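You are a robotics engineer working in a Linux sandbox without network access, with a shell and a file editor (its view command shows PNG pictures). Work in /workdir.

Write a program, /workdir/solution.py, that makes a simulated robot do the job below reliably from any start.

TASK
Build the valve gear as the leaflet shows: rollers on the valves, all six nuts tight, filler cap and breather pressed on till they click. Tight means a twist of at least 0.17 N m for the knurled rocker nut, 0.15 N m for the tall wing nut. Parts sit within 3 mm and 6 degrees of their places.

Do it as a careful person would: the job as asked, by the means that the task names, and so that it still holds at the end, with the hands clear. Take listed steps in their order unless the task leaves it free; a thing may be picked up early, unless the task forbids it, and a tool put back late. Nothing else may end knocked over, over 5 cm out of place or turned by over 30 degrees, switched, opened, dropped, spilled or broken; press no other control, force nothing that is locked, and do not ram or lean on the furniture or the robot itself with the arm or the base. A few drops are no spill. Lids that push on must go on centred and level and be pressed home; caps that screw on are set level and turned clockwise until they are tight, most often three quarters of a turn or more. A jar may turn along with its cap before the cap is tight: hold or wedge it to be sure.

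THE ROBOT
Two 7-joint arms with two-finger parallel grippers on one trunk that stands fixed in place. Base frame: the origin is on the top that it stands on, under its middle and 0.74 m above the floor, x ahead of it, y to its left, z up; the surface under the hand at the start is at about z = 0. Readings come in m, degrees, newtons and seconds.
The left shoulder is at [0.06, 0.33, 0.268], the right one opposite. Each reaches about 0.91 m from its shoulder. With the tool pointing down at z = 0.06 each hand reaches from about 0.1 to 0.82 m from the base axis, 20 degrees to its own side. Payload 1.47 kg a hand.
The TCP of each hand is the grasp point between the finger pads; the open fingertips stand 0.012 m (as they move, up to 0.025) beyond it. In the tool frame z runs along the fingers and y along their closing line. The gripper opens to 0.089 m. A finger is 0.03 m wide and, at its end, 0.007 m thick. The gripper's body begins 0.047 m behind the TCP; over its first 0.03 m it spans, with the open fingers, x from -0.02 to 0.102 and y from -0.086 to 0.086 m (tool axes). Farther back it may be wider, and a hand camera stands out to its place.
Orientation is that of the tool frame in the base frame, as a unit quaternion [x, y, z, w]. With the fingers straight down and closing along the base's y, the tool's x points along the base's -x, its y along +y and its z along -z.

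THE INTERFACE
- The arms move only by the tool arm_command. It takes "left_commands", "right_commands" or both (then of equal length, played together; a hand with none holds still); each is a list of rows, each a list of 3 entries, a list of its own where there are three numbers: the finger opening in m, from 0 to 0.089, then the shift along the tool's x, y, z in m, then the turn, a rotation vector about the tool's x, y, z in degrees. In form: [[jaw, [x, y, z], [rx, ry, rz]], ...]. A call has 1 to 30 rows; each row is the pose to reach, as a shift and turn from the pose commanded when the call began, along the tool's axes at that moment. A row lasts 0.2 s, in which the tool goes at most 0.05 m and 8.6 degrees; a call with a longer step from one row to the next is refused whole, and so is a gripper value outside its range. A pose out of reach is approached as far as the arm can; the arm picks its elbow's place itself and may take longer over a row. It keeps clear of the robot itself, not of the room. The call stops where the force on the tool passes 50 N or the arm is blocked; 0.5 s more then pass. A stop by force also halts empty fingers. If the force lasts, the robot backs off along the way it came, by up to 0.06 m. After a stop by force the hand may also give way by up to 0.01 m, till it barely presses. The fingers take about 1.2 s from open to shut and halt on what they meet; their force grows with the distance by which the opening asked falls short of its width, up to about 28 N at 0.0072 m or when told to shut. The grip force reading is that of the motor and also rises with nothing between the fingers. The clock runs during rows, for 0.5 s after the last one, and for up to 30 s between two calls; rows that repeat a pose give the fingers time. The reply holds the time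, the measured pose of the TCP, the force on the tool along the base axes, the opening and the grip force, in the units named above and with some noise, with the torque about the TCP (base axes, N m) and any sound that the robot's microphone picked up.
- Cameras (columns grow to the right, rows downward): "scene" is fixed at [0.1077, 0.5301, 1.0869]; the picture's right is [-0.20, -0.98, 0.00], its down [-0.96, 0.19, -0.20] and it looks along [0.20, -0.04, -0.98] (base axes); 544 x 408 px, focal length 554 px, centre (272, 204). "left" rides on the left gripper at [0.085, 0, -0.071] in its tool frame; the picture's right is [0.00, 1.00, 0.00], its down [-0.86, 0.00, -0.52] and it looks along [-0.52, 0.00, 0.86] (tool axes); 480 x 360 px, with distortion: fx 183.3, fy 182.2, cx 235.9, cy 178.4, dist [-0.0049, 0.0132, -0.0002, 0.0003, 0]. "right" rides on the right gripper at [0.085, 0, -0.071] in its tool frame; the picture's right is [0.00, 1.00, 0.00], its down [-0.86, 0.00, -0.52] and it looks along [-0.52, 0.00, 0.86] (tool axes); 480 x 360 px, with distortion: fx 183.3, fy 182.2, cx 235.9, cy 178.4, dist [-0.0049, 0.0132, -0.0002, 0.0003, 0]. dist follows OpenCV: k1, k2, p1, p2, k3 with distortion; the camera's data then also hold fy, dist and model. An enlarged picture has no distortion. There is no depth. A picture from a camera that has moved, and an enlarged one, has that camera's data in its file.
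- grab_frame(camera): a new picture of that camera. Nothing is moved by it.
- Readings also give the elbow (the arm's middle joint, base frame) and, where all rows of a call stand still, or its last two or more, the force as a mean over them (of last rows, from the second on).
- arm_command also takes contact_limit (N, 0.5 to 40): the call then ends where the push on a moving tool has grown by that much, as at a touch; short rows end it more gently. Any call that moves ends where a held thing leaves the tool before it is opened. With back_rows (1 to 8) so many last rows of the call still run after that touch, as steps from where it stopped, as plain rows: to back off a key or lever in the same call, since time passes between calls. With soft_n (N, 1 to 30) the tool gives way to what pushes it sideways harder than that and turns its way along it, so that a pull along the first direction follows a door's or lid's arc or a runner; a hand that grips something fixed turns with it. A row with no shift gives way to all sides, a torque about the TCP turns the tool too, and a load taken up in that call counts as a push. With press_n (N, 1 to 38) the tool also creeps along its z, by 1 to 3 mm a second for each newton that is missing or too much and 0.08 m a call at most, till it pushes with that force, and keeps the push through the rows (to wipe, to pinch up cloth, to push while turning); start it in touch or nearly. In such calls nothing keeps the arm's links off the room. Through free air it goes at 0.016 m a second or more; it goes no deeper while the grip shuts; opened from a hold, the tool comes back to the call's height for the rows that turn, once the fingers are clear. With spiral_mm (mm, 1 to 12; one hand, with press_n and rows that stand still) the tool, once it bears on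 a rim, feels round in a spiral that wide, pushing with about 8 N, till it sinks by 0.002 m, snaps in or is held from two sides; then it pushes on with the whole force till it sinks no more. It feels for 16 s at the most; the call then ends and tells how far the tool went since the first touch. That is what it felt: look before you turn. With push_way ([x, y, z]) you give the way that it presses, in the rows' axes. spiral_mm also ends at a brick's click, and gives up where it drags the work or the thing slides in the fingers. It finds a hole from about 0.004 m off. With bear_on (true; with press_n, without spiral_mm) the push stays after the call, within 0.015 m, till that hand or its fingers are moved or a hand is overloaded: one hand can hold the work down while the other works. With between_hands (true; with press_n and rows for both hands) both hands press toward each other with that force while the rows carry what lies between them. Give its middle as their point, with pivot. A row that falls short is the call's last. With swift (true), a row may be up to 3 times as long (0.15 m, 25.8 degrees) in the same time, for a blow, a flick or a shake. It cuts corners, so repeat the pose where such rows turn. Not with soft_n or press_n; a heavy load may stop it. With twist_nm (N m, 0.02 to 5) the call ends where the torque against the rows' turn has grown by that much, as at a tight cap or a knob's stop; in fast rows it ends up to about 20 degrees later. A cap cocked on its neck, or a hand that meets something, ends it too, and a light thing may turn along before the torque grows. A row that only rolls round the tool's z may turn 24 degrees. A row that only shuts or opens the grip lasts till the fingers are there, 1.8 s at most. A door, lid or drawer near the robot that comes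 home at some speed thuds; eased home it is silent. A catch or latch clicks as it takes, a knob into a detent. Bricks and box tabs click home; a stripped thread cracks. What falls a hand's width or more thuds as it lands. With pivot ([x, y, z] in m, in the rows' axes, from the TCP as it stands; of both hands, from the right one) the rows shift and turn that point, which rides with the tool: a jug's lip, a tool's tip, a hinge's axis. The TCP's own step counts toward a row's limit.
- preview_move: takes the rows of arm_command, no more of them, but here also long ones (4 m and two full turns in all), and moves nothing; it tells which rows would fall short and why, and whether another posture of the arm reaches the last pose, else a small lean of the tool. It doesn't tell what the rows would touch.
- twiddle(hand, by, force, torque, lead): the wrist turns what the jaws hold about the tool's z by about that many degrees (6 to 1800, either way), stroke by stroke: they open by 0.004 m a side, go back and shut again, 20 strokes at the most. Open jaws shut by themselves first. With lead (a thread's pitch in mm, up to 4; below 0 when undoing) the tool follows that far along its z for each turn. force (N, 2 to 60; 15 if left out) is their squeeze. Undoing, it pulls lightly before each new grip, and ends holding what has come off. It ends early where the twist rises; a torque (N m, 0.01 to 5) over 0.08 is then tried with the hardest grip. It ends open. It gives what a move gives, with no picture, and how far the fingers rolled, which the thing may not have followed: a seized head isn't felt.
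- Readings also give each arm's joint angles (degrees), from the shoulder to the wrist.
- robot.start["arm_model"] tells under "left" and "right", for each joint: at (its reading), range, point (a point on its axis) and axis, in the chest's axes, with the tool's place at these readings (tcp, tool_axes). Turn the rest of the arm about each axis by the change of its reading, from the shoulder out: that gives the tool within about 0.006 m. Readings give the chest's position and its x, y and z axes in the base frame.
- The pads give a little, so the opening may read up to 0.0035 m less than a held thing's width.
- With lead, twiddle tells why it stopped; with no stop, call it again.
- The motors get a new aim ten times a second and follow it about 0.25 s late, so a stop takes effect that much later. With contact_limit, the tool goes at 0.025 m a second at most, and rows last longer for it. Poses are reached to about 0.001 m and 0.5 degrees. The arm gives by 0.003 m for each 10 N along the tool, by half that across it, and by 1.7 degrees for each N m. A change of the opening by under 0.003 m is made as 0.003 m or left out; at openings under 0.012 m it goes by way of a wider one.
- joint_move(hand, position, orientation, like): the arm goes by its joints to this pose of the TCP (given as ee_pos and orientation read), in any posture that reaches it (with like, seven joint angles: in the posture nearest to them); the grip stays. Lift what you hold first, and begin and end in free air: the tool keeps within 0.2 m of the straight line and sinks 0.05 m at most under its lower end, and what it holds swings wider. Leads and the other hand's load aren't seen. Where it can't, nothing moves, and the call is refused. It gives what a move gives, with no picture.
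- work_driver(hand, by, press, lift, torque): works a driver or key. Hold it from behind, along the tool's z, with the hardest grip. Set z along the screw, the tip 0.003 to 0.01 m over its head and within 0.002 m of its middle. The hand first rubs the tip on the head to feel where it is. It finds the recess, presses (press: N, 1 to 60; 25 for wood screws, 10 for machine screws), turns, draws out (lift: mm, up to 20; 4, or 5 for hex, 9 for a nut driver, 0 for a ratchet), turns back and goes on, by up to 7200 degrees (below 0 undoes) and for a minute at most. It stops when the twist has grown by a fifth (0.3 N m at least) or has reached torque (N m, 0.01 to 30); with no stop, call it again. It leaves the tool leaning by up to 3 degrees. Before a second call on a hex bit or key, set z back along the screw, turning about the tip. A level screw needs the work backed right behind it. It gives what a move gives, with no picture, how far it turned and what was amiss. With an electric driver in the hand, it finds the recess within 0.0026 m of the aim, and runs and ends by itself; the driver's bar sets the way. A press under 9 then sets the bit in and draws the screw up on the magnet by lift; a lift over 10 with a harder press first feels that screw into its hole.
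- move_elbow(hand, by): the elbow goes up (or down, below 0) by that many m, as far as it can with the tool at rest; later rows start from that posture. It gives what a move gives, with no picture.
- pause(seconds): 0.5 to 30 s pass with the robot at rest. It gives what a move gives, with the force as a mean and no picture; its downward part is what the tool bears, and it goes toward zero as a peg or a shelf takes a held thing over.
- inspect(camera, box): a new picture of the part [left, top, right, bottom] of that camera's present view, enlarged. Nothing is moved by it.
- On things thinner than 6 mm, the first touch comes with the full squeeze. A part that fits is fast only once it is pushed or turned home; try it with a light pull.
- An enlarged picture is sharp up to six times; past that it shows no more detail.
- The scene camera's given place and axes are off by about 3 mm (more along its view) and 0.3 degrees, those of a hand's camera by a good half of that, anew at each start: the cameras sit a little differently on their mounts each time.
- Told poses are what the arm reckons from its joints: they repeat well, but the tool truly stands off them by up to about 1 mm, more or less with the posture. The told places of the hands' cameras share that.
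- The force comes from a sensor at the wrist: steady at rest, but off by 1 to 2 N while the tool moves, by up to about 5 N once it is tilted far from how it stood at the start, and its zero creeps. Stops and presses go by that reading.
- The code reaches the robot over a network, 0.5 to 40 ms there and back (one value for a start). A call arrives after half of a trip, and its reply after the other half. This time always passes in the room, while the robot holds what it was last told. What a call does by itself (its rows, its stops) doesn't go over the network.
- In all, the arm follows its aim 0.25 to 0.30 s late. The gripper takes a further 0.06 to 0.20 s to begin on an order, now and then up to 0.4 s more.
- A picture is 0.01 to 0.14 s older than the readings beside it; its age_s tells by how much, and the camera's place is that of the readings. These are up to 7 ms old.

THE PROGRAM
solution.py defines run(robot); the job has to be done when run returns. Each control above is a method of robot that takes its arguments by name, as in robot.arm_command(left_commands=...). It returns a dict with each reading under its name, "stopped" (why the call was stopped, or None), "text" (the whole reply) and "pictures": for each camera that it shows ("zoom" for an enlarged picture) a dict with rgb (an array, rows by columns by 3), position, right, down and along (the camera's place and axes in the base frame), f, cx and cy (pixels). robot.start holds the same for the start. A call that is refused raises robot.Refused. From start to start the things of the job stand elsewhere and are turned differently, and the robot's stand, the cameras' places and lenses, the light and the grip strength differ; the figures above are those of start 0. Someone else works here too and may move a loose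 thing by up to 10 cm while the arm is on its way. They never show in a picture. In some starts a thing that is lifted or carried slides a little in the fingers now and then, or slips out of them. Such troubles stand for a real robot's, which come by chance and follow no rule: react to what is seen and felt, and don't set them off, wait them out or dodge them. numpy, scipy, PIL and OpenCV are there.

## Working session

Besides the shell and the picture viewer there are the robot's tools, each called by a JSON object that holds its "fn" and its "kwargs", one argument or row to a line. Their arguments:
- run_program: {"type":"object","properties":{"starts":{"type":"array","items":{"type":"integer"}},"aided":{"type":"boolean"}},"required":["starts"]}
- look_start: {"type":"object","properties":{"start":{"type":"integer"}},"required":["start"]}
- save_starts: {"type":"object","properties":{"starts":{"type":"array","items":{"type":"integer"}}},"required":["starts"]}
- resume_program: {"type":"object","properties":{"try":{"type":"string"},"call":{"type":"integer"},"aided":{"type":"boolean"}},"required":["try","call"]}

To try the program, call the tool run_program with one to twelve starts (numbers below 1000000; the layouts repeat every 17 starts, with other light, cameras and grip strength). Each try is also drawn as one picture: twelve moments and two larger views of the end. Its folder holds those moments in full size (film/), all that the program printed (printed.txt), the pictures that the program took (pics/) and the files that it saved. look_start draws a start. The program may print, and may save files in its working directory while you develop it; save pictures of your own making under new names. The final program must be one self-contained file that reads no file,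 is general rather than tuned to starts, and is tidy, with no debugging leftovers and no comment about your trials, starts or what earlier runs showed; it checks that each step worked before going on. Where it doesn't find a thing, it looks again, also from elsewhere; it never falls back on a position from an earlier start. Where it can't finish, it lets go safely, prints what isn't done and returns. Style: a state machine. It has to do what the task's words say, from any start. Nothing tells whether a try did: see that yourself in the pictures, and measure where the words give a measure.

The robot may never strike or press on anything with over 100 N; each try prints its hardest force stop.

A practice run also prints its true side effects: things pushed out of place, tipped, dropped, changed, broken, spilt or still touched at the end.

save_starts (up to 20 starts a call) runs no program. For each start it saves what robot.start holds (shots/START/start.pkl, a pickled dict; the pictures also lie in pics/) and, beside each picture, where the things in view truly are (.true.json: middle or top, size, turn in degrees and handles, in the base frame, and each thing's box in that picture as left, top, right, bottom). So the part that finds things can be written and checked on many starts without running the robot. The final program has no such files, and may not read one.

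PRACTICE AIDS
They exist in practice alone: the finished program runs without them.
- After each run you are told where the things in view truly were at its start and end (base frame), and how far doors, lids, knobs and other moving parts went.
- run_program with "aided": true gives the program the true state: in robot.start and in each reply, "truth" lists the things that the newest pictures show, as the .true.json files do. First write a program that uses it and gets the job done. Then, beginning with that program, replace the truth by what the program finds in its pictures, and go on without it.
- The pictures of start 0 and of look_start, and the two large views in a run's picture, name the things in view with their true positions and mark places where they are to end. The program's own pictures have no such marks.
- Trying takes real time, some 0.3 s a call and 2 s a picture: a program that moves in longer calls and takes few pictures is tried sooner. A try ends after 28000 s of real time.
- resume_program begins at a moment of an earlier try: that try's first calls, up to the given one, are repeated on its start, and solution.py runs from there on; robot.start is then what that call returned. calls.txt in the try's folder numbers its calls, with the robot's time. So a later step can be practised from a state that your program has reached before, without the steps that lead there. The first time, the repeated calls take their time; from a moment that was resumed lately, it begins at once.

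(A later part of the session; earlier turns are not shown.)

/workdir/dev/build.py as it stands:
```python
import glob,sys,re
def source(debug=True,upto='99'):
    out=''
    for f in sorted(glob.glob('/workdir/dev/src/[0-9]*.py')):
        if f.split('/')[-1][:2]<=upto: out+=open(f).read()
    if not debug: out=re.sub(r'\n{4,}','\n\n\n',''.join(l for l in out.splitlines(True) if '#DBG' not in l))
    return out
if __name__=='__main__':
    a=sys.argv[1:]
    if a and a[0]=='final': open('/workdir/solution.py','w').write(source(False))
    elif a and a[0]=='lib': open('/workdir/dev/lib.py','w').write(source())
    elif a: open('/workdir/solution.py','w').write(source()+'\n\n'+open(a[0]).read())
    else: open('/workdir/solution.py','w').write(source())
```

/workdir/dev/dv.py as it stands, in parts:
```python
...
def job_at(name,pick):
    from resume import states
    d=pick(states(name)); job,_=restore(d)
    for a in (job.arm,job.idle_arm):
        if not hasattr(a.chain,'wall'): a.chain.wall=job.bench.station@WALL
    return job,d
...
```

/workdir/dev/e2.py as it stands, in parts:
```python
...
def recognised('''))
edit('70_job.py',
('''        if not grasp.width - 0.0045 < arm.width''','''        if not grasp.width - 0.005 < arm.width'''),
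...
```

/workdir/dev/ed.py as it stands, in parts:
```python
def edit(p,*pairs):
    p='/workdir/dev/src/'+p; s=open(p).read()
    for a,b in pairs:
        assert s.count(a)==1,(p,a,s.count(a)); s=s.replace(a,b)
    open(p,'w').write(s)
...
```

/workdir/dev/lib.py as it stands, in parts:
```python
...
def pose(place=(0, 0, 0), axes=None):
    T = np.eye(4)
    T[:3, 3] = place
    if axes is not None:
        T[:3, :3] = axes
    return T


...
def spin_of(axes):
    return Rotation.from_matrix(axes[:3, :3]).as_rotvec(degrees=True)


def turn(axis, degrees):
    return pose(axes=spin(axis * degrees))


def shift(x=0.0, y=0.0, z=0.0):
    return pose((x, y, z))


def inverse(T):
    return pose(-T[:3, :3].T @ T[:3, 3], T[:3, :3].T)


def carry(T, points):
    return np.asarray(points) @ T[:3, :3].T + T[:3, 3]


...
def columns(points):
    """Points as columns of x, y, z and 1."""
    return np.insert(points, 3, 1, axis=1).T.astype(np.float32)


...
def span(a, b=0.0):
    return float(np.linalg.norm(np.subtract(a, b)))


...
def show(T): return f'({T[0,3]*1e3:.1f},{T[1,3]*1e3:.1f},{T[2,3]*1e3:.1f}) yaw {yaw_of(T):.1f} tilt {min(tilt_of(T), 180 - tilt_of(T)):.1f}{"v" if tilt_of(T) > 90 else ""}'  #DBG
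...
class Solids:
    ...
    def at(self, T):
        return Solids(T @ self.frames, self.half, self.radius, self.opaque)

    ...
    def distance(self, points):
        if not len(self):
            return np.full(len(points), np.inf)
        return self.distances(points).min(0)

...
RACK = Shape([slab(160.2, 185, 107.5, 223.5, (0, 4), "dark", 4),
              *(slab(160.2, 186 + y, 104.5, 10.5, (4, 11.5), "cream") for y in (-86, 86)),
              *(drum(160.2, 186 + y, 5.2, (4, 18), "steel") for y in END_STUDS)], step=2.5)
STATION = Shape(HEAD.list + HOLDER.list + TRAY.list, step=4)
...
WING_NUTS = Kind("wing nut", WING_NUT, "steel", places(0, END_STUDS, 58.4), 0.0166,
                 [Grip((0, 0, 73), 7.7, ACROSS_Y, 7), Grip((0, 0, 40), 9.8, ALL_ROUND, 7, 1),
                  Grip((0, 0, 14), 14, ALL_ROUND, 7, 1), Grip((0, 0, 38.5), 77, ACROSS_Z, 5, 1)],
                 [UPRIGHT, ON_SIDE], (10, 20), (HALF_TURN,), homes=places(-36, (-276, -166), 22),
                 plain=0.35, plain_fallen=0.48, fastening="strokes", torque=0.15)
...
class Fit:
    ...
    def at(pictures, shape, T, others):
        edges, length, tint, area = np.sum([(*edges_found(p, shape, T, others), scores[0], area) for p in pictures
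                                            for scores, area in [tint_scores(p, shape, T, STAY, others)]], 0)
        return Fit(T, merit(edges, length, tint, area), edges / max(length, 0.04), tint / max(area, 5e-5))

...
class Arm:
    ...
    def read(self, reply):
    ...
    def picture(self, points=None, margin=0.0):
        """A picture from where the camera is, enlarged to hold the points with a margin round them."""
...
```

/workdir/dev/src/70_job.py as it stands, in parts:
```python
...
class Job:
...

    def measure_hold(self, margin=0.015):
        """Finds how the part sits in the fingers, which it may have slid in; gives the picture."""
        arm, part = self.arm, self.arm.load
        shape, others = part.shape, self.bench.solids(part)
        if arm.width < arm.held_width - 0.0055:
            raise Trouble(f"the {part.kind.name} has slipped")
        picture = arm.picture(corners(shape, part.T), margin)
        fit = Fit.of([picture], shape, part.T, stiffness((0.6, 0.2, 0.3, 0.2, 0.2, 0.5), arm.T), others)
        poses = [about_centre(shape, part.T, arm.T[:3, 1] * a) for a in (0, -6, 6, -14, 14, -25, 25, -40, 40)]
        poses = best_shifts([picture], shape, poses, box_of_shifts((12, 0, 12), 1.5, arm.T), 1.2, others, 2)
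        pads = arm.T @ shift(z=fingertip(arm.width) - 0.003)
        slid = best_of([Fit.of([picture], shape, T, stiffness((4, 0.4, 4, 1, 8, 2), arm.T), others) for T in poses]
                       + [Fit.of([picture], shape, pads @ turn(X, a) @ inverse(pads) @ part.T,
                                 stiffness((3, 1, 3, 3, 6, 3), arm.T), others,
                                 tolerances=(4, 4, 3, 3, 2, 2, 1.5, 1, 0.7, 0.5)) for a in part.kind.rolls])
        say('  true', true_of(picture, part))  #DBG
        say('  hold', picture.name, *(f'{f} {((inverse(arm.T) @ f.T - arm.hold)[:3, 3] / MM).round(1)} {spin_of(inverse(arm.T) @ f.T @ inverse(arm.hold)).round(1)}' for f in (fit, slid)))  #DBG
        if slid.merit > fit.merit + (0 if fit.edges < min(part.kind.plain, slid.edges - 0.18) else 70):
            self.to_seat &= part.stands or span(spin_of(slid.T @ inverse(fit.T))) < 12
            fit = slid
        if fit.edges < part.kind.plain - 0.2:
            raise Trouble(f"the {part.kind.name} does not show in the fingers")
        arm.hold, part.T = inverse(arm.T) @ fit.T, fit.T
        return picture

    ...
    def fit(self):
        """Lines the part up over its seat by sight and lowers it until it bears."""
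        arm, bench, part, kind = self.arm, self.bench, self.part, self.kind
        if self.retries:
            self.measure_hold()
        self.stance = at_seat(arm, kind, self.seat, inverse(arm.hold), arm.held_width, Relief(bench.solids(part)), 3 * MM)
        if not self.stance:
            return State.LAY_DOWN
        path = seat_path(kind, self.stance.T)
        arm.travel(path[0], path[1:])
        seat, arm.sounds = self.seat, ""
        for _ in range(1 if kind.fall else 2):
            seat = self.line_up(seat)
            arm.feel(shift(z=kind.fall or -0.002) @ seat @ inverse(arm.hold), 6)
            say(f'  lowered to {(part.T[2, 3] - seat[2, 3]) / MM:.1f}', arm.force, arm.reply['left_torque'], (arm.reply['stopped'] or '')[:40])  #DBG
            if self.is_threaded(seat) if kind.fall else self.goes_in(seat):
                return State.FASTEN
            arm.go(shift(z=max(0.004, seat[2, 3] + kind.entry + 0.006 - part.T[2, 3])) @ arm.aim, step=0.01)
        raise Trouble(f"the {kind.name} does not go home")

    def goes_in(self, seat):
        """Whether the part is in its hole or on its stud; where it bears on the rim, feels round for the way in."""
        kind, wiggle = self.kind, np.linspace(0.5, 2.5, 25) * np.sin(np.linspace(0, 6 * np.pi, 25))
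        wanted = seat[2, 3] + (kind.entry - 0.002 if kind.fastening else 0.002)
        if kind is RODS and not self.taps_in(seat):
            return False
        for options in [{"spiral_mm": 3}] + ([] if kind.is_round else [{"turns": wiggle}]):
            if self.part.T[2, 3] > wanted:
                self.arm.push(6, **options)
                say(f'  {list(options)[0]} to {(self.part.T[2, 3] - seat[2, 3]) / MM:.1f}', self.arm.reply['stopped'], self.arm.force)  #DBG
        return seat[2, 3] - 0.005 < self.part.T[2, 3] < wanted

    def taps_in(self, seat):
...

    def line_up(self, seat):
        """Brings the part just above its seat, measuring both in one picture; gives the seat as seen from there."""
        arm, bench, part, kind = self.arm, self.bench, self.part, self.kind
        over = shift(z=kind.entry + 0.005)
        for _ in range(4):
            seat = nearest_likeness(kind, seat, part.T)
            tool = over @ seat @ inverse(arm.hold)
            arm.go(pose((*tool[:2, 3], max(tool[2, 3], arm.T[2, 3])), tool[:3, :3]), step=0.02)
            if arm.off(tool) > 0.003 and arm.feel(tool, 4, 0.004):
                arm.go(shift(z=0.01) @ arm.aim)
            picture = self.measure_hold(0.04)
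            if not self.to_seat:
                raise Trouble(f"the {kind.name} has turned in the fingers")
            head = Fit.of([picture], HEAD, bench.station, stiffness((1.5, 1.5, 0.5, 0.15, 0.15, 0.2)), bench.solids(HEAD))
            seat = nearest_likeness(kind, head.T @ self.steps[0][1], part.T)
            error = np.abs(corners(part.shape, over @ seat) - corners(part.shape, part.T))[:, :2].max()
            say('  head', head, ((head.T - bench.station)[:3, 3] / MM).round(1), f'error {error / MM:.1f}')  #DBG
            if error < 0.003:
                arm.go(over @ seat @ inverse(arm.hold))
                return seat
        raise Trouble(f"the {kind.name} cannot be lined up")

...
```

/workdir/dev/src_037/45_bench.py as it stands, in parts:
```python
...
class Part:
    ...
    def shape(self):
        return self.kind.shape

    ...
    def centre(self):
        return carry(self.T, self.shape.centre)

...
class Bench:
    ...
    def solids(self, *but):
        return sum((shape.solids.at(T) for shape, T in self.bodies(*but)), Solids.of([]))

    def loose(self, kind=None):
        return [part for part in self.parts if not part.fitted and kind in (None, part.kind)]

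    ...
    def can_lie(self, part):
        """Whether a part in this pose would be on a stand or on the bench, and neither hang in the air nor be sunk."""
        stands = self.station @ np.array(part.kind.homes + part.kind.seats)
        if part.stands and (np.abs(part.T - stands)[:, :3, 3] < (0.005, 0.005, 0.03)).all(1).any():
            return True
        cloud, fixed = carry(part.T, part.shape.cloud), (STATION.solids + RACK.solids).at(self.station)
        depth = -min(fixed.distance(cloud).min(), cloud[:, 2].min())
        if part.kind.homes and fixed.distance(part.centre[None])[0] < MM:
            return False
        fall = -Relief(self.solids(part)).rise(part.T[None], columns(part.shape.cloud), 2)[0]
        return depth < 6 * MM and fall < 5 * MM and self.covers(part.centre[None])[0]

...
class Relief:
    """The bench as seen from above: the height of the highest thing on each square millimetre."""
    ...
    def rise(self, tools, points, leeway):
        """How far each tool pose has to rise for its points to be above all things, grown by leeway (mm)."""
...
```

```bash
cd /workdir; cat > /tmp/s2.py <<'E'
import glob,re
import numpy as np
plain={'pushrod':.35,'gasket':.47,'cover':.4,'wing nut':.35}
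n=0
for d in sorted(glob.glob('/workdir/runs/0[23]*_start*')):
    try: L=open(d+'/log.txt').read().split('\n')
    except: continue
    if int(d.split('/')[-1][:3])<22: continue
    st=None
    for i,l in enumerate(L):
        m=re.match(r'\d+ cpu\d+ (\w+) \d+ ?(.*)',l)
        if m: st=(m[1],m[2]); 
        if l.startswith('  hold '):
            f=re.findall(r'm(-?\d+) e([\d.]+) t([\d.]+)> (\[.*?\]) (\[.*?\])',l)
            if len(f)<2: continue
            n+=1
            m0,e0,m1,e1=float(f[0][0]),float(f[0][1]),float(f[1][0]),float(f[1][1])
            if m1>m0+12 and e1>=e0+0.07:
                acc=m1>m0+(0 if e0<min(plain.get(st[1],.5),e1-.18) else 70)
                nxt=[' '.join(x.split()[:3]) for x in L[i+1:i+6] if x.startswith(('  lowered','  spiral','  tap','TROUBLE','  holes'))]
                tr=L[i-1][7:50] if L[i-1].startswith('  true') else ''
                print(st[1],st[0],d.split('/')[-1],l.split()[1],'ACC' if acc else 'rej',f'm{m0:.0f}>{m1:.0f} e{e0}>{e1}',f[1][3],f[1][4],tr,nxt)
print(n)
E
python3 /tmp/s2.py | sort | sed 's/  */ /g' | cut -c1-230
```

```text
breather PICK 022_start44 894 rej m132>167 e0.48>0.62 [-3.2 -0.1 3.5] [-0. -2.4 -0.1] []
breather PICK 024_start52 1142 rej m144>165 e0.54>0.63 [-3.6 -0.7 3.4] [-0.8 -0.4 0.7] []
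breather PICK 024_start62 788 rej m136>154 e0.46>0.53 [-3.1 -0.1 4. ] [ 0.1 0.3 -0.1] []
breather PICK 024_start65 725 rej m141>183 e0.55>0.7 [-3.3 0.1 4.4] [-1. -2.1 -1.3] []
breather PICK 024_start65 765 ACC m23>73 e0.29>0.49 [-4.4 -7.6 1.3] [ 4.6 -5.4 19. ] ['TROUBLE PICK the']
breather PICK 025_start68 826 rej m111>144 e0.49>0.6 [-4.9 -0.5 4.3] [ 1. -0.7 0.2] ['lowered 0 to']
breather PICK 025_start69 996 rej m130>160 e0.49>0.59 [-4.3 0.1 4.4] [-0.2 0.1 -0. ] []
breather PICK 026_start89 1034 rej m134>157 e0.46>0.55 [-4.2 0.3 5.1] [-0.5 0.2 0.6] []
cover FIT 022_start44 643 ACC m228>358 e0.21>0.28 [4.5 0.3 3.4] [0. 7.2 0.8] [-1.1 -0.6 3.4] yaw -4 tilt 3/0.1 ['lowered 1 to', 'spiral to 18.0']
cover FIT 025_start69 789 ACC m562>1018 e0.37>0.63 [-4.6 0.2 -0.8] [-0.1 -1.9 1.1] [-2.3 -1. 1.2] yaw -1 tilt 2/0.2 ['lowered 1 to']
cover FIT 025_start78 1510 ACC m543>669 e0.31>0.45 [2.4 2.1 1.2] [-1.3 1.5 -0.1] ['lowered 0 to', 'spiral_mm to 1.0']
cover FIT 026_start86 964 ACC m700>883 e0.46>0.54 [-1.9 1.6 -1.1] [-1.4 -1.4 0.6] ['lowered 1 to']
cover FIT 026_start86 987 ACC m494>662 e0.43>0.5 [-1.8 2. -2.4] [-1.8 -1.7 -0.1] ['lowered 1 to']
filler cap FIT 024_start52 1191 ACC m138>175 e0.49>0.69 [-1.9 -0.1 1.5] [-0.7 3.8 0.1] ['lowered 0 to']
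filler cap FIT 024_start57 843 rej m43>77 e0.47>0.64 [-3.4 -0.3 2.7] [-0.4 2.7 2.1] ['lowered 0 to']
filler cap FIT 024_start57 875 rej m85>121 e0.52>0.67 [-4. -0.5 3.3] [-0.4 -3.1 -0.3] ['lowered 0 to']
filler cap FIT 024_start62 836 rej m150>183 e0.58>0.65 [-5.4 0. 4.2] [-0.4 -3.7 0.1] ['lowered 0 to']
filler cap FIT 024_start63 832 rej m147>190 e0.58>0.7 [-5.5 0.2 4.6] [-0.4 -3.9 0.7] ['lowered 0 to']
filler cap FIT 024_start65 837 rej m158>184 e0.57>0.67 [-3.7 -0. 3.3] [-0. -2.8 -0.2] ['lowered 0 to']
filler cap PICK 022_start44 944 ACC m141>192 e0.46>0.71 [-3.2 0.2 2.4] [-0.1 3.1 -0.1] []
filler cap PICK 024_start52 1187 rej m142>167 e0.61>0.72 [-2.5 -0.3 1.1] [ 0.7 3.6 -0.1] ['lowered 0 to']
filler cap PICK 024_start57 839 rej m148>182 e0.53>0.64 [-4.4 0.1 3.9] [-4.1 -1.4 -0.3] ['lowered 0 to']
filler cap PICK 024_start57 871 rej m157>193 e0.6>0.68 [-5.3 -0.2 3.6] [ 0.4 -3.6 -0.1] []
filler cap PICK 024_start62 832 rej m158>197 e0.56>0.67 [-5.5 -0.1 4.6] [-0.3 -3.8 -0.1] ['lowered 0 to']
filler cap PICK 024_start63 828 rej m157>194 e0.58>0.67 [-5.2 0. 4.9] [-0.1 -3.7 -1.6] ['lowered 0 to']
filler cap PICK 024_start65 833 rej m142>172 e0.6>0.68 [-4. 0.1 3.6] [-1.4 -2.8 0.2] ['lowered 0 to']
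gasket FIT 024_start64 519 ACC m811>911 e0.63>0.73 [0.1 0.1 0.9] [-0.5 1.7 -0.1] [ 0.2 -0.4 -1. ] yaw -0 tilt 2/0.1 ['lowered 1 to']
knurled nut FIT 024_start53 424 rej m82>99 e0.58>0.68 [-2.1 -0.1 2.8] [ 1. 1.7 -0.3] [ 0.1 0.8 -0. ] yaw 51 tilt 0/0.2 ['lowered 0 to']
knurled nut FIT 024_start53 505 rej m85>98 e0.61>0.68 [-1.2 -0.2 1.9] [ 0.2 2.1 -0.3] [-0. 0.9 -0.2] yaw 60 tilt 0/0.3 ['lowered 0 to']
knurled nut FIT 024_start57 491 rej m94>108 e0.68>0.77 [-1.4 -0.1 2. ] [-0.3 1.7 0.2] [-0.9 -0.2 -1.2] yaw 172 tilt 0/0.3 ['lowered 0 to']
knurled nut FIT 025_start68 417 rej m76>92 e0.55>0.64 [-2.6 0.2 2.9] [0.1 1.3 0. ] [ 1. -0.6 0.1] yaw 160 tilt 1/0.2 ['lowered 0 to']
knurled nut FIT 025_start68 446 rej m68>87 e0.49>0.61 [-0.9 0.2 1.9] [-0.6 3.8 0.1] [ 0.2 -0.5 0.8] yaw 34 tilt 0/0.2 ['lowered 0 to']
knurled nut FIT 025_start69 679 rej m93>106 e0.68>0.76 [-2.7 0.2 2.2] [0.4 1.1 0.2] [-1.1 -1.5 -0.6] yaw 166 tilt 0/0.1 ['lowered 0 to']
knurled nut FIT 025_start72 952 rej m95>110 e0.7>0.8 [-1.6 -0.1 2.5] [-0.1 1.1 -0.2] [-0.9 -0.2 -1.2] yaw 1 tilt 0/0.1 ['lowered 0 to']
knurled nut FIT 025_start77 569 rej m88>102 e0.61>0.71 [ 0.3 -0.3 0.7] [ 0.7 4.1 -0.1] [-0.5 -0.5 0.5] yaw 163 tilt 3/0.2 ['lowered 0 to', 'spiral_mm to 6.9']
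knurled nut FIT 025_start78 1133 rej m83>97 e0.6>0.68 [-1.6 0.1 2.3] [ 0.4 1.8 -0.3] ['lowered 0 to']
knurled nut FIT 026_start85 410 rej m78>91 e0.56>0.65 [-1.5 -0.1 2.2] [0.1 1.8 0.2] ['lowered 0 to']
knurled nut FIT 026_start87 397 rej m79>92 e0.56>0.64 [-0.1 -0.4 0.6] [ 0.6 3. -0.2] ['lowered 0 to']
knurled nut FIT 026_start87 453 rej m83>96 e0.6>0.68 [-1.6 -0.2 2.6] [-0.2 1.5 0.1] ['lowered 0 to', 'spiral_mm to 7.7']
knurled nut FIT 026_start87 597 rej m81>97 e0.58>0.69 [ 0.1 -0.5 1.2] [ 0.4 3.3 -0. ] ['lowered 0 to']
knurled nut FIT 026_start87 625 rej m80>94 e0.58>0.67 [ 0. -0.3 1.4] [0.1 3. 0.1] ['lowered 0 to']
knurled nut FIT 026_start89 513 rej m77>91 e0.55>0.63 [-1.1 0.1 1.9] [ 0.3 2. -0. ] ['lowered 0 to']
knurled nut PICK 022_start44 396 rej m88>101 e0.62>0.7 [-1. 0. 1.4] [-0.5 2.3 0.1] [0.2 0.1 0.3] yaw -155 tilt 0/0.5 ['lowered 0 to']
knurled nut PICK 022_start44 496 rej m71>85 e0.64>0.74 [-2.1 -0.2 2.7] [ 0. 1.8 -0. ] [ 1.1 -0.8 -0.6] yaw -30 tilt 0/0.3 ['lowered 0 to']
knurled nut PICK 024_start53 402 rej m96>116 e0.66>0.8 [-2. 0.4 1.1] [-0.8 -3.5 2. ] [-0.4 0.2 0.6] yaw -35 tilt 1/5.1 []
knurled nut PICK 024_start53 472 rej m96>111 e0.74>0.83 [-1.3 0.1 1.9] [ 0.2 1.7 -0.4] [-0.6 -0.5 -0.5] yaw 101 tilt 0/0.4 ['lowered 0 to']
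knurled nut PICK 025_start68 413 rej m75>92 e0.58>0.68 [-2.7 -0.3 3.1] [-1. 1.5 0. ] [ 1.2 0.9 -0.2] yaw 160 tilt 1/0.3 ['lowered 0 to']
knurled nut PICK 025_start68 442 rej m99>114 e0.73>0.82 [-1.6 -0.1 2.6] [-0.2 1.1 0. ] [-0.5 0.4 -0.2] yaw 34 tilt 0/0.2 ['lowered 0 to']
knurled nut PICK 025_start69 675 rej m73>95 e0.56>0.68 [-2.5 -0.1 3.1] [-0.4 1.9 -0. ] [ 0.7 1.8 -1.4] yaw 165 tilt 0/0.1 ['lowered 0 to']
knurled nut PICK 025_start72 946 rej m103>117 e0.76>0.84 [-1. 0.1 2.5] [ 0.1 1.1 -0.3] [-1. 0.2 -1.7] yaw 1 tilt 0/0.5 []
knurled nut PICK 025_start78 1129 rej m83>99 e0.6>0.68 [-2. -0.2 2.5] [-0.3 1.9 0.1] ['lowered 0 to']
knurled nut PICK 026_start85 406 rej m80>95 e0.6>0.69 [-1.1 -0. 1.6] [ 0.3 2.6 -0.2] ['lowered 0 to']
knurled nut PICK 026_start87 506 rej m91>105 e0.64>0.74 [-3.1 0.1 3. ] [-1.1 -2.9 1.5] []
knurled nut PICK 026_start88 413 rej m87>102 e0.61>0.7 [-1.9 -0.1 2.1] [-0.3 1.7 -0. ] ['lowered 0 to']
knurled nut PICK 026_start89 506 rej m80>99 e0.58>0.69 [-1.9 -0. 3. ] [-0.1 1.7 0.2] []
knurled nut PICK 026_start89 710 rej m100>113 e0.7>0.79 [-4.3 0.1 4.8] [-0. -0. 0.] []
knurled nut PICK 026_start89 735 rej m81>94 e0.62>0.69 [-1.1 0.2 1.6] [-1.4 2.1 -0.3] ['lowered 0 to']
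pushrod FIT 022_start34 175 rej m65>86 e0.61>0.71 [ 3.9 -0.4 -1.5] [ 0.7 7.9 -0.5] [ 0.7 -0.2 0.8] yaw 4 tilt 1/0.3 ['lowered 0 to']
pushrod FIT 022_start35 142 rej m69>95 e0.6>0.69 [ 11.6 -0.4 -11.8] [ 0.2 38.2 -0.3] [ 0.3 0.4 -0.2] yaw -2 tilt 1/0.3 ['lowered 0 to']
pushrod FIT 022_start35 89 rej m74>104 e0.58>0.74 [ 8.8 -0. -9.4] [-0.1 35.6 0.1] [-0.5 0.5 1.8] yaw -7 tilt 0/0.1 ['lowered 0 to']
pushrod FIT 022_start39 142 rej m67>89 e0.54>0.62 [ 9.2 -0.5 -11. ] [ 0.6 27.4 -0.6] [-0.9 -0.4 -0.3] yaw -15 tilt 0/0.4 ['lowered 0 to']
pushrod FIT 022_start39 167 rej m65>87 e0.54>0.62 [ 1.9 -0.2 2.3] [0.1 7.7 0. ] [-1.6 0.2 0.9] yaw -6 tilt 0/0.3 ['lowered 0 to']
pushrod FIT 022_start40 98 rej m64>96 e0.55>0.7 [ 11.2 -0.3 -13.1] [ 0. 33.4 -0. ] [-1. -0.3 -0.1] yaw -0 tilt 0/0.2 ['lowered 0 to']
pushrod FIT 022_start41 100 rej m65>95 e0.52>0.66 [ 8.6 -0.3 -8.3] [ 0.6 28.6 -0.5] [-0.5 0.1 0.4] yaw 5 tilt 0/0.3 ['lowered 0 to']
pushrod FIT 022_start42 142 rej m76>100 e0.6>0.72 [ 9.4 -0. -10.1] [-0.2 34. 0.2] [-0.1 -0. 1.5] yaw -15 tilt 1/0.2 ['lowered 0 to']
pushrod FIT 022_start42 167 rej m67>92 e0.59>0.67 [ 11.4 -0.2 -14.1] [ 0.2 31.5 -0.3] [-0.4 -0.1 1.2] yaw -11 tilt 0/0.1 ['lowered 0 to']
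pushrod FIT 022_start42 91 rej m84>102 e0.62>0.69 [ 8.8 -0.1 -7.7] [ 0. 29. -0.] [-0.8 0.3 0.7] yaw 8 tilt 0/0.2 ['lowered 0 to']
pushrod FIT 022_start43 212 rej m57>73 e0.52>0.63 [18.6 0.1 9.5] [ 0.3 26.8 -0.2] [0.4 0.5 1. ] yaw 1 tilt 1/0.1 ['lowered 0 to']
pushrod FIT 024_start62 173 rej m78>108 e0.56>0.72 [ 9.4 0.1 -9.6] [-0.2 31.2 0.2] [-0.7 0.2 -0.7] yaw -14 tilt 0/0.2 ['lowered 0 to']
pushrod FIT 024_start63 127 rej m63>77 e0.58>0.69 [ 11.6 -0.2 -15.2] [ 0.3 33.4 -0.4] [-0.1 0.1 0.9] yaw 9 tilt 0/0.1 ['lowered 0 to']
pushrod FIT 024_start65 130 rej m59>83 e0.57>0.69 [ 10.7 0.2 -11.6] [-0.1 38.9 0.1] [-0.7 -0.1 0.6] yaw 2 tilt 1/0.2 ['lowered 0 to']
pushrod FIT 024_start65 158 rej m66>97 e0.61>0.7 [ 10.4 -0.2 -12.2] [ 0.2 32.5 -0.2] [-0.7 0.1 0.6] yaw 9 tilt 0/0.2 ['lowered 0 to']
pushrod FIT 025_start69 136 rej m65>83 e0.58>0.65 [ 9.1 0.3 -10.4] [-0.2 30.4 0.2] [0.5 0.1 2.3] yaw -8 tilt 0/0.1 ['lowered 0 to']
pushrod FIT 025_start72 207 rej m25>44 e0.56>0.76 [21.1 0.2 0.2] [ 0. 30.1 -0. ] [ 0.5 -0.2 -7.9] yaw 37 tilt 3/0.2 ['lowered 0 to', 'spiral_mm to 6.7']
pushrod FIT 025_start72 214 rej m27>40 e0.56>0.65 [ 9.1 -0.7 10.9] [ 0.6 14.3 -0.8] [ 1. -0.5 -7.4] yaw 37 tilt 3/0.2 ['lowered 1 to', 'spiral_mm to 6.5', 'TROUBLE FIT the']
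pushrod FIT 025_start72 225 rej m26>64 e0.54>0.71 [ -1. 0.4 -16.1] [-0.1 28.8 0.2] [ 2. 0.2 -6.6] yaw 37 tilt 3/0.0 ['lowered 0 to', 'spiral_mm to 6.2']
pushrod FIT 025_start72 99 rej m72>101 e0.57>0.64 [ 12.2 -0.2 -14.3] [ 0.3 35.5 -0.4] [-0.6 0.6 -0.6] yaw -3 tilt 0/0.3 ['lowered 0 to']
pushrod FIT 025_start73 101 rej m74>91 e0.59>0.66 [ 7.3 -0.6 -11.1] [ 0.6 24.6 -0.5] [0.7 0.4 0.7] yaw 8 tilt 1/0.3 ['lowered 0 to']
pushrod FIT 025_start75 171 rej m70>89 e0.6>0.72 [ 3.7 -0.2 -1.3] [0.4 5.1 0.3] [0. 0.7 1.3] yaw -28 tilt 0/0.2 ['lowered 0 to']
pushrod FIT 025_start76 148 rej m60>80 e0.62>0.7 [ 11.6 0.2 -13.1] [-0.2 32.5 0.2] [-0.8 -0.3 -1.3] yaw 7 tilt 1/0.1 ['lowered 0 to']
pushrod FIT 025_start76 174 rej m54>79 e0.57>0.67 [ 9. -0.3 -9. ] [ 0. 32.2 -0.1] [0. 0.7 1.3] yaw 9 tilt 0/0.4 ['lowered 0 to']
pushrod FIT 025_start77 128 rej m81>96 e0.56>0.66 [ 10.1 -0.1 -12.9] [-0. 28.3 0. ] [ 0.2 -0.4 1.3] yaw 3 tilt 0/0.1 ['lowered 0 to']
pushrod FIT 025_start81 132 rej m73>93 e0.59>0.67 [ 13.1 0.1 -14.8] [ 0.2 41. -0.3] [ 1.1 -0.1 0.6] yaw 2 tilt 0/0.2 ['lowered 0 to']
pushrod FIT 026_start85 123 rej m49>66 e0.53>0.61 [ 9.4 -0.1 -10.6] [-0.4 29.2 0.3] ['lowered 0 to']
pushrod FIT 026_start87 105 rej m65>82 e0.53>0.66 [ 13.1 -0.2 -17.3] [-0.2 36. 0.2] ['lowered 0 to']
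pushrod FIT 026_start88 190 rej m42>56 e0.55>0.63 [ 9.8 -0.1 -11.2] [-0.3 29.8 0.3] ['lowered 0 to']
pushrod FIT 026_start90 83 rej m74>98 e0.6>0.7 [ 7.6 -0.3 -12.1] [ 0.1 31.2 -0.2] ['lowered 0 to']
pushrod FIT 026_start92 188 rej m75>112 e0.63>0.7 [ 10.1 -0.1 -10.8] [ 0. 33.8 -0. ] ['lowered 0 to']
pushrod PICK 022_start34 141 rej m57>71 e0.6>0.78 [ 2.7 0.5 -7. ] [-0.2 27.7 0.2] [0.1 0.8 0.8] yaw -5 tilt 0/0.3 []
pushrod PICK 022_start35 110 rej m52>80 e0.62>0.73 [ 7.3 0.3 -14.5] [-0.5 23.9 0.5] [-0.5 -0.8 2.3] yaw 0 tilt 0/0.1 ['lowered 0 to']
pushrod PICK 022_start35 162 rej m49>87 e0.57>0.65 [ 23.5 0.2 -14.3] [ 0.2 44.2 -0.2] [ 0. -0.6 1.1] yaw 5 tilt 0/0.2 []
pushrod PICK 022_start36 163 rej m68>99 e0.62>0.78 [ 7.2 -0.4 -14.2] [ 0.2 34.1 -0.4] [-0.2 0.5 1.4] yaw -9 tilt 0/0.3 ['lowered 0 to']
pushrod PICK 022_start36 79 rej m40>70 e0.63>0.84 [ 7.3 0.3 -14.8] [-0.2 36.9 0.3] [ 1.4 1.1 -0.3] yaw 4 tilt 0/0.1 ['lowered 0 to']
pushrod PICK 022_start37 82 rej m38>61 e0.64>0.76 [ 3.8 -0.1 -8.7] [ 0.9 17.7 -0.8] [0.1 0.6 0.1] yaw 1 tilt 0/0.2 ['lowered 0 to']
pushrod PICK 022_start38 153 rej m50>69 e0.64>0.71 [ 19.9 0.4 -10.5] [-0.1 45.3 0.1] [0.5 0. 1.6] yaw 2 tilt 0/0.1 []
pushrod PICK 022_start39 135 rej m47>74 e0.63>0.74 [ 3.8 0.1 -9.5] [-0.3 25.7 0.4] [ 1.6 2.3 -0.9] yaw -15 tilt 0/0.1 []
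pushrod PICK 022_start40 90 rej m49>65 e0.62>0.77 [ 3.9 -0.3 -10.6] [-0.1 20.6 0. ] [ 0.2 -0. 0.6] yaw -0 tilt 1/0.3 []
pushrod PICK 022_start41 121 rej m49>71 e0.65>0.74 [ 4.1 0.1 -9.8] [-0.1 12. 0. ] [-0.3 0.7 0.2] yaw -1 tilt 0/0.2 ['lowered 0 to']
pushrod PICK 022_start43 207 rej m41>61 e0.63>0.78 [ 8.1 0.2 -14.2] [ 0. 36. -0.] [0.4 0.4 1.7] yaw 1 tilt 0/0.1 ['lowered 0 to']
pushrod PICK 022_start45 110 rej m49>66 e0.59>0.8 [ 2.3 -0.3 -6.8] [ 0.6 30.4 -0.9] [ 0.9 -0.8 0.5] yaw 6 tilt 1/0.3 ['lowered 0 to']
pushrod PICK 022_start45 136 rej m57>76 e0.61>0.77 [ 2.9 -0.2 -7.6] [ 0.4 28.9 -0.6] [ 0.5 -0.9 0.8] yaw 3 tilt 0/0.1 []
pushrod PICK 024_start52 163 rej m76>106 e0.66>0.77 [ 8.7 -0.1 -16.8] [-0.2 39.1 0.3] [ 0.2 -0.2 1.2] yaw -9 tilt 0/0.2 []
pushrod PICK 024_start59 175 rej m54>68 e0.64>0.74 [ 6.4 -0.1 -14.1] [ 0.1 32.8 -0.1] [ 1.6 -0.2 0.2] yaw -3 tilt 0/0.2 ['lowered 0 to']
pushrod PICK 024_start62 167 rej m54>71 e0.59>0.72 [ 6.9 -0.1 -14.7] [-0.2 32.6 0.2] [ 1.3 0.2 -0.4] yaw -15 tilt 0/0.1 []
pushrod PICK 024_start64 159 rej m53>78 e0.56>0.76 [ 8.2 0.1 -16.3] [ 0.1 36. -0.1] [ 0.8 -0.7 1.6] yaw -3 tilt 0/0.2 ['lowered 0 to']
pushrod PICK 024_start65 152 rej m56>75 e0.62>0.69 [ 0.1 0.5 -4.4] [-0.5 17.7 0.5] [1.3 0.8 0.4] yaw 9 tilt 0/0.4 []
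pushrod PICK 024_start67 123 rej m40>71 e0.58>0.74 [ 6.2 -0.3 -11.9] [ 0.2 31.4 -0.3] [0.7 0.7 0.1] yaw -9 tilt 0/0.1 ['lowered 0 to']
pushrod PICK 024_start67 153 rej m58>88 e0.61>0.8 [ 5.5 -0.1 -12.2] [-0.2 28.4 0.2] [ 2.2 0.6 -0.1] yaw 6 tilt 1/0.1 ['lowered 0 to']
pushrod PICK 024_start67 179 rej m52>75 e0.58>0.74 [ 7.9 -0.1 -15.8] [-0.1 33.3 0.1] [1.2 1.5 0.5] yaw -5 tilt 0/0.1 ['lowered 0 to']
pushrod PICK 025_start69 183 rej m59>76 e0.56>0.76 [ 4.8 -0.1 -9.8] [-0.2 30.8 0.3] [-0.2 0.3 1.1] yaw -9 tilt 0/0.3 []
pushrod PICK 025_start70 222 rej m65>88 e0.66>0.74 [ 6.6 -0.1 -21.1] [-0.4 29.5 0.5] [0.7 1.4 4.6] yaw -6 tilt 5/0.3 ['lowered 0 to']
pushrod PICK 025_start71 161 rej m68>85 e0.65>0.75 [ 7.4 0.4 -13.5] [-0.5 31.8 0.6] [0.4 0.1 1.6] yaw -8 tilt 0/0.5 []
pushrod PICK 025_start73 94 rej m35>55 e0.61>0.75 [ 6.3 0.3 -12.9] [-0.4 29.7 0.4] [0.4 1.5 0.7] yaw 8 tilt 0/0.2 []
pushrod PICK 025_start75 192 rej m42>69 e0.58>0.76 [ 7.8 0.8 -14.4] [-0.2 38.1 0.2] [ 0.7 -0.7 0.2] yaw -7 tilt 0/0.5 ['TROUBLE FIT dropped']
pushrod PICK 025_start75 210 rej m44>73 e0.51>0.69 [ 2.1 0.2 -6.1] [ 0.1 21.3 -0.2] [ 0.3 -1. 0.2] yaw -27 tilt 0/0.1 []
pushrod PICK 025_start77 149 rej m39>54 e0.53>0.61 [-1.2 0.4 8.3] [-0.1 6.2 -0. ] [1.4 1. 0.6] yaw -2 tilt 0/0.2 []
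pushrod PICK 025_start77 177 rej m83>111 e0.63>0.8 [ 6.1 0.4 -14.4] [-0.1 28.9 0.1] [-0.8 0. 0.9] yaw -4 tilt 0/0.0 ['lowered 0 to']
pushrod PICK 025_start77 202 rej m59>80 e0.61>0.68 [ 16.7 -0.4 -11.2] [ 0.4 42. -0.5] [ 0.5 -1.6 1.6] yaw -9 tilt 0/0.1 ['lowered 0 to']
pushrod PICK 025_start84 162 rej m48>70 e0.6>0.8 [ 9. 0.3 -16.3] [ 0.1 37.7 -0.2] [-1.1 -0.1 1.4] yaw 16 tilt 1/0.2 []
pushrod PICK 025_start84 194 rej m70>86 e0.57>0.7 [ 7.5 0.5 -15.9] [-0.2 29.9 0.2] [-0.6 -1.3 0.6] yaw -3 tilt 0/0.2 ['lowered 0 to']
pushrod PICK 025_start84 224 rej m36>51 e0.57>0.64 [ 1. 1.3 10.7] [-0.3 4.2 1. ] [ -1.9 -0.5 -11.8] yaw -23 tilt 3/1.1 ['TROUBLE FIT dropped']
pushrod PICK 026_start85 144 rej m34>47 e0.53>0.7 [ 7.4 -0. -13.8] [ 0.2 30. -0.3] []
pushrod PICK 026_start87 127 rej m68>87 e0.65>0.77 [ 8.3 -0.2 -17.3] [-0.2 29.8 0.3] ['lowered 0 to']
pushrod PICK 026_start88 156 rej m53>68 e0.59>0.71 [ 5.9 0.5 -12.6] [-0.4 25. 0.4] []
pushrod PICK 026_start89 182 rej m51>82 e0.61>0.71 [ 4.9 0.2 -12. ] [ 0.1 25.4 -0.1] ['lowered 0 to']
pushrod PICK 026_start92 127 rej m39>77 e0.63>0.77 [ 9.2 -0.4 -17.8] [ 0.1 40.4 -0.2] ['lowered 0 to']
pushrod PICK 026_start92 183 rej m41>81 e0.5>0.59 [6.2 0.6 1.6] [-0.4 32.1 0.6] ['lowered 0 to']
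rocker FIT 022_start37 370 ACC m113>202 e0.42>0.66 [-2.2 0.3 -0.4] [-1.1 -8.2 0.1] [-0.3 -0.7 1.5] yaw -0 tilt 9/0.2 ['lowered 0 to', 'spiral to -0.0']
rocker FIT 022_start39 287 ACC m-8>168 e0.24>0.63 [ 1.1 -0.2 8. ] [ 0.3 -1.5 0.1] [ 2.3 0.4 -5.1] yaw 0 tilt 2/0.2 ['lowered 0 to', 'spiral to -1.9']
rocker FIT 025_start72 614 rej m116>153 e0.56>0.66 [-2.2 -0.4 3.1] [1.4 0. 0.1] [ 1. -0.4 -1.6] yaw -0 tilt 1/0.1 ['lowered 0 to']
rocker PICK 022_start37 366 ACC m146>236 e0.48>0.7 [-3. 0.3 -0.1] [-0.8 -8.5 0.7] [-0.6 -1.3 1.3] yaw -1 tilt 18/9.1 ['lowered 0 to']
rocker PICK 024_start59 275 ACC m36>171 e0.39>0.72 [-5.1 0.8 2. ] [ -2.3 -25.6 -1.3] [-0.3 1.3 -3.6] yaw -1 tilt 39/8.2 []
rocker PICK 024_start62 318 ACC m44>153 e0.39>0.69 [2.4 0.1 0.3] [ 0.4 10.8 -0.2] [ 0.1 -0.2 -0.2] yaw 0 tilt 10/0.1 []
rocker PICK 025_start71 337 ACC m27>211 e0.27>0.7 [-0.2 0.2 13.7] [ 1.3 -1.1 0.3] [ -0.9 -0.5 -12.3] yaw -180 tilt 176/175.7 []
rocker PICK 025_start72 608 rej m106>152 e0.55>0.68 [-0.4 -0.1 3. ] [0.1 1.1 0.1] [ 0.2 -0.2 -2.7] yaw -0 tilt 1/0.2 []
rocker PICK 025_start76 358 ACC m38>164 e0.4>0.73 [-6.2 -0.4 1.8] [ 1.5 -22.2 0.2] [-0.8 3.3 -2.6] yaw -1 tilt 34/8.4 []
rocker PICK 025_start78 1082 rej m115>135 e0.57>0.64 [-2.9 0. 2.8] [-0.1 -1. -0. ] ['lowered 0 to']
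rocker PICK 026_start90 364 rej m177>208 e0.6>0.68 [-2.9 -0.7 1.7] [ 3.1 -2.4 1. ] ['lowered 0 to']
wing nut FIT 025_start69 815 rej m90>107 e0.48>0.55 [-0.9 0.2 3.5] [-0.1 -0.2 0.9] [ -0.5 37.1 -17.7] yaw 33 tilt 0/0.1 ['lowered 0 to']Traceback (most recent call last):
  File "/tmp/s2.py", line 19, in <module>
    acc=m1>m0+(0 if e0<min(plain.get(st[1],.5),e1-.18) else 70)
                                     ~~^^^
TypeError: 'NoneType' object is not subscriptable
```

```bash
cd /workdir; cat dev/resume.py; cat > /tmp/e.py <<'E'
from ed import *
edit('70_job.py',
('''    def measure_hold(self, margin=0.015):
        """Finds how the part sits in the fingers, which it may have slid in; gives the picture."""''',
'''    def measure_hold(self, margin=0.015, has_missed=False):
        """Finds how the part sits in the fingers; gives the picture. That it has slid in them is believed more
        readily once it has missed its seat."""'''),
('''        if slid.merit > fit.merit + (0 if fit.edges < min(part.kind.plain, slid.edges - 0.18) else 70):
            self.to_seat &= part.stands or span(spin_of(slid.T @ inverse(fit.T))) < 12
''','''        is_slight = span(spin_of(slid.T @ inverse(fit.T))) < 12
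        lead = 15 if has_missed and is_slight and slid.edges > fit.edges + 0.06 else 70
        if slid.merit > fit.merit + (0 if fit.edges < min(part.kind.plain, slid.edges - 0.18) else lead):
            self.to_seat &= part.stands or is_slight
'''),
('''        for _ in range(1 if kind.fall else 2):
            seat = self.line_up(seat)
''','''        for attempt in range(1 if kind.fall else 2):
            seat = self.line_up(seat, has_missed=attempt > 0)
'''),
('''    def line_up(self, seat):''','''    def line_up(self, seat, has_missed):'''),
('''picture = self.measure_hold(0.04)''','''picture = self.measure_hold(0.04, has_missed)'''),
('''        """Whether the part is in its hole or on its stud; where it bears on the rim, feels round for the way in."""
        kind, wiggle = self.kind, np.linspace(0.5, 2.5, 25) * np.sin(np.linspace(0, 6 * np.pi, 25))
        wanted = seat[2, 3] + (kind.entry - 0.002 if kind.fastening else 0.002)
''','''        """Whether the part is in its hole or on its stud; where it bears on the rim, feels round for the way in.
        A nut that has strayed far on the way has gone down beside its stud."""
        kind, wiggle = self.kind, np.linspace(0.5, 2.5, 25) * np.sin(np.linspace(0, 6 * np.pi, 25))
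        lined_up, wanted = self.arm.T, seat[2, 3] + (min(kind.entry - 0.002, 0.011) if kind.fastening else 0.002)
'''),
('''        return seat[2, 3] - 0.005 < self.part.T[2, 3] < wanted
''','''        has_strayed = kind.torque > 0 and span(self.arm.T[:2, 3], lined_up[:2, 3]) > 0.003
        return seat[2, 3] - 0.005 < self.part.T[2, 3] < wanted and not has_strayed
'''))
edit('45_bench.py',
('''depth = -min(fixed.distance(cloud).min(), cloud[:, 2].min())''','''depth = -np.percentile(np.minimum(fixed.distance(cloud), cloud[:, 2]), 5)'''))
E
cd dev; PYTHONPATH=. python3 /tmp/e.py; cd ..; cat > /tmp/a.py <<'E'
from dv import *
import re
job,d=job_at('037_start134',lambda S:[s for s in S if s['t']>=2048][0])
b=job.bench
for T in [shift(.3015,.5992,.0134)@turn(Z,-105.7)@turn(Y,92.3), shift(.3196,.524,.0225)@turn(Z,-89.9)@turn(Y,7.4), shift(.2713,.484,.0026)@turn(Z,-89.5)@turn(Y,20.9)]:
    p=Part(WING_NUTS,T); print(p.centre)
for p in b.loose(WING_NUTS):
    cloud, fixed = carry(p.T, p.shape.cloud), (STATION.solids + RACK.solids).at(b.station)
    dd=np.minimum(fixed.distance(cloud), cloud[:, 2]); print(show(p.T),p.centre,b.can_lie(p),np.percentile(dd,[0,2,5,10])*1e3,-Relief(b.solids(p)).rise(p.T[None], columns(p.shape.cloud), 2)[0])
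    for xyz in ((.3015,.5992,.0134),(.3022,.5994,.0127)):
        q=Part(WING_NUTS,pose(xyz,p.T[:3,:3])); cloud=carry(q.T,q.shape.cloud); dd=np.minimum(fixed.distance(cloud), cloud[:, 2]); b.parts.remove(p); print(q.centre,b.can_lie(q),np.percentile(dd,[0,2,5,10])*1e3,fixed.distance(q.centre[None])); b.parts.append(p)
E
./py /tmp/a.py; grep -n "79[3-9]\|80[0-2]" runs/037_start134/calls.txt | head -14 | cut -c1-120
```

```text
"""resume.py RUN TIME [STATE] [extra.py]: builds solution.py to go on from the checkpoint at that time"""
import sys,pickle,base64,os
sys.path.insert(0,'/workdir/dev'); import build
def states(run):
    f=open(f'/workdir/runs/{run}/states.pkl','rb'); out=[]
    try:
        while True: out.append(pickle.load(f))
    except EOFError: return out
if __name__=='__main__':
    run,t=sys.argv[1],float(sys.argv[2]); rest=sys.argv[3:]
    extra=''.join(open(a).read() for a in rest if a.endswith('.py')); names=[a for a in rest if not a.endswith('.py')]
    d=min((d for d in states(run) if not names or d['state']==names[0]),key=lambda d:abs(d['t']-t))
    calls=[l.split() for l in open(f'/workdir/runs/{run}/calls.txt') if l[0].isdigit()]
    n=[c for c in calls if float(c[1])<=d['t']+0.051][-1]
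    code=f'''

def run(robot):
    import base64
    job, state = restore(_pickle.loads(base64.b64decode({base64.b64encode(pickle.dumps(d))!r})), robot)
    job.arm.read(robot.start)
    if 'prepare' in globals(): state = prepare(job, state)
    job.run(state)
'''
    open('/workdir/solution.py','w').write(build.source()+code+'\n\n'+extra)
    print(d['t'],d['state'],d['steps'],'-> call',n)
[0.2911 0.5622 0.0119]
[0.3196 0.519  0.0607]
[0.2714 0.4703 0.0386]
642:642 1794.0 s arm_command
643:643 1794.9 s arm_command
644:644 1796.5 s arm_command
645:645 1798.9 s arm_command
646:646 1800.7 s arm_command
647:647 1801.6 s arm_command
793:793 2063.6 s arm_command
794:794 2063.7 s inspect
795:795 2066.8 s arm_command
796:796 2066.8 s inspect
797:797 2066.9 s inspect
798:798 2071.3 s arm_command
799:799 2071.3 s inspect
800:800 2074.8 s arm_command
```

```bash
cd /workdir; cat > /tmp/a.py <<'E'
from dv import *
from resume import states
job,d=job_at('037_start134',lambda S:[s for s in S if s['t']>=2048 and s['state']=='MEASURE'][0])
b=job.bench
for p in b.loose(WING_NUTS):
    cloud, fixed = carry(p.T, p.shape.cloud), (STATION.solids + RACK.solids).at(b.station)
    dd=np.minimum(fixed.distance(cloud), cloud[:, 2]); print(show(p.T),p.centre,b.can_lie(p),np.percentile(dd,[0,2,5,10])*1e3,-Relief(b.solids(p)).rise(p.T[None], columns(p.shape.cloud), 2)[0])
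    for xyz in ((.3015,.5992,.0134),(.3022,.5994,.0127)):
        q=Part(WING_NUTS,pose(xyz,p.T[:3,:3])); cloud=carry(q.T,q.shape.cloud); dd=np.minimum(fixed.distance(cloud), cloud[:, 2]); b.parts.remove(p); print(q.centre,b.can_lie(q),np.percentile(dd,[0,2,5,10])*1e3,fixed.distance(q.centre[None])); b.parts.append(p)
E
./py /tmp/a.py; awk '$2>=1938 && $2<=1947' runs/037_start134/calls.txt
```

```text
(301.6,511.8,131.5) yaw -90.2 tilt 0.3 [0.3017 0.5119 0.17  ] True [25.5082 26.3475 27.9521 31.7039] -0.006812185049057007
[0.3017 0.5993 0.0519] True [-7.3689 -7.1    -5.9968 -4.4024] [0.0019]
[0.3024 0.5995 0.0512] True [-7.1674 -7.1008 -5.7953 -4.2009] [0.0012]
730 1938.5 s joint_move
731 1939.5 s arm_command
732 1940.5 s arm_command
733 1944.1 s arm_command
734 1944.1 s inspect
735 1945.4 s arm_command
736 1946.7 s arm_command
```

```bash
cd /workdir; sed -i "s/s\['t'\]>=2048 and/s['t']>=2047 and/" /tmp/a.py; ./py /tmp/a.py
```

```text
(300.2,598.9,16.3) yaw -106.4 tilt 86.5v [0.263  0.6088 0.0139] True [-7.4484 -5.495  -3.5644 -1.1036] -0.04994908347725868
[0.2644 0.6091 0.0111] True [-7.1508 -4.8398 -2.9359 -0.9624] [0.0056]
[0.2651 0.6093 0.0104] True [-6.9211 -4.6383 -2.6078 -1.0534] [0.0049]
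```

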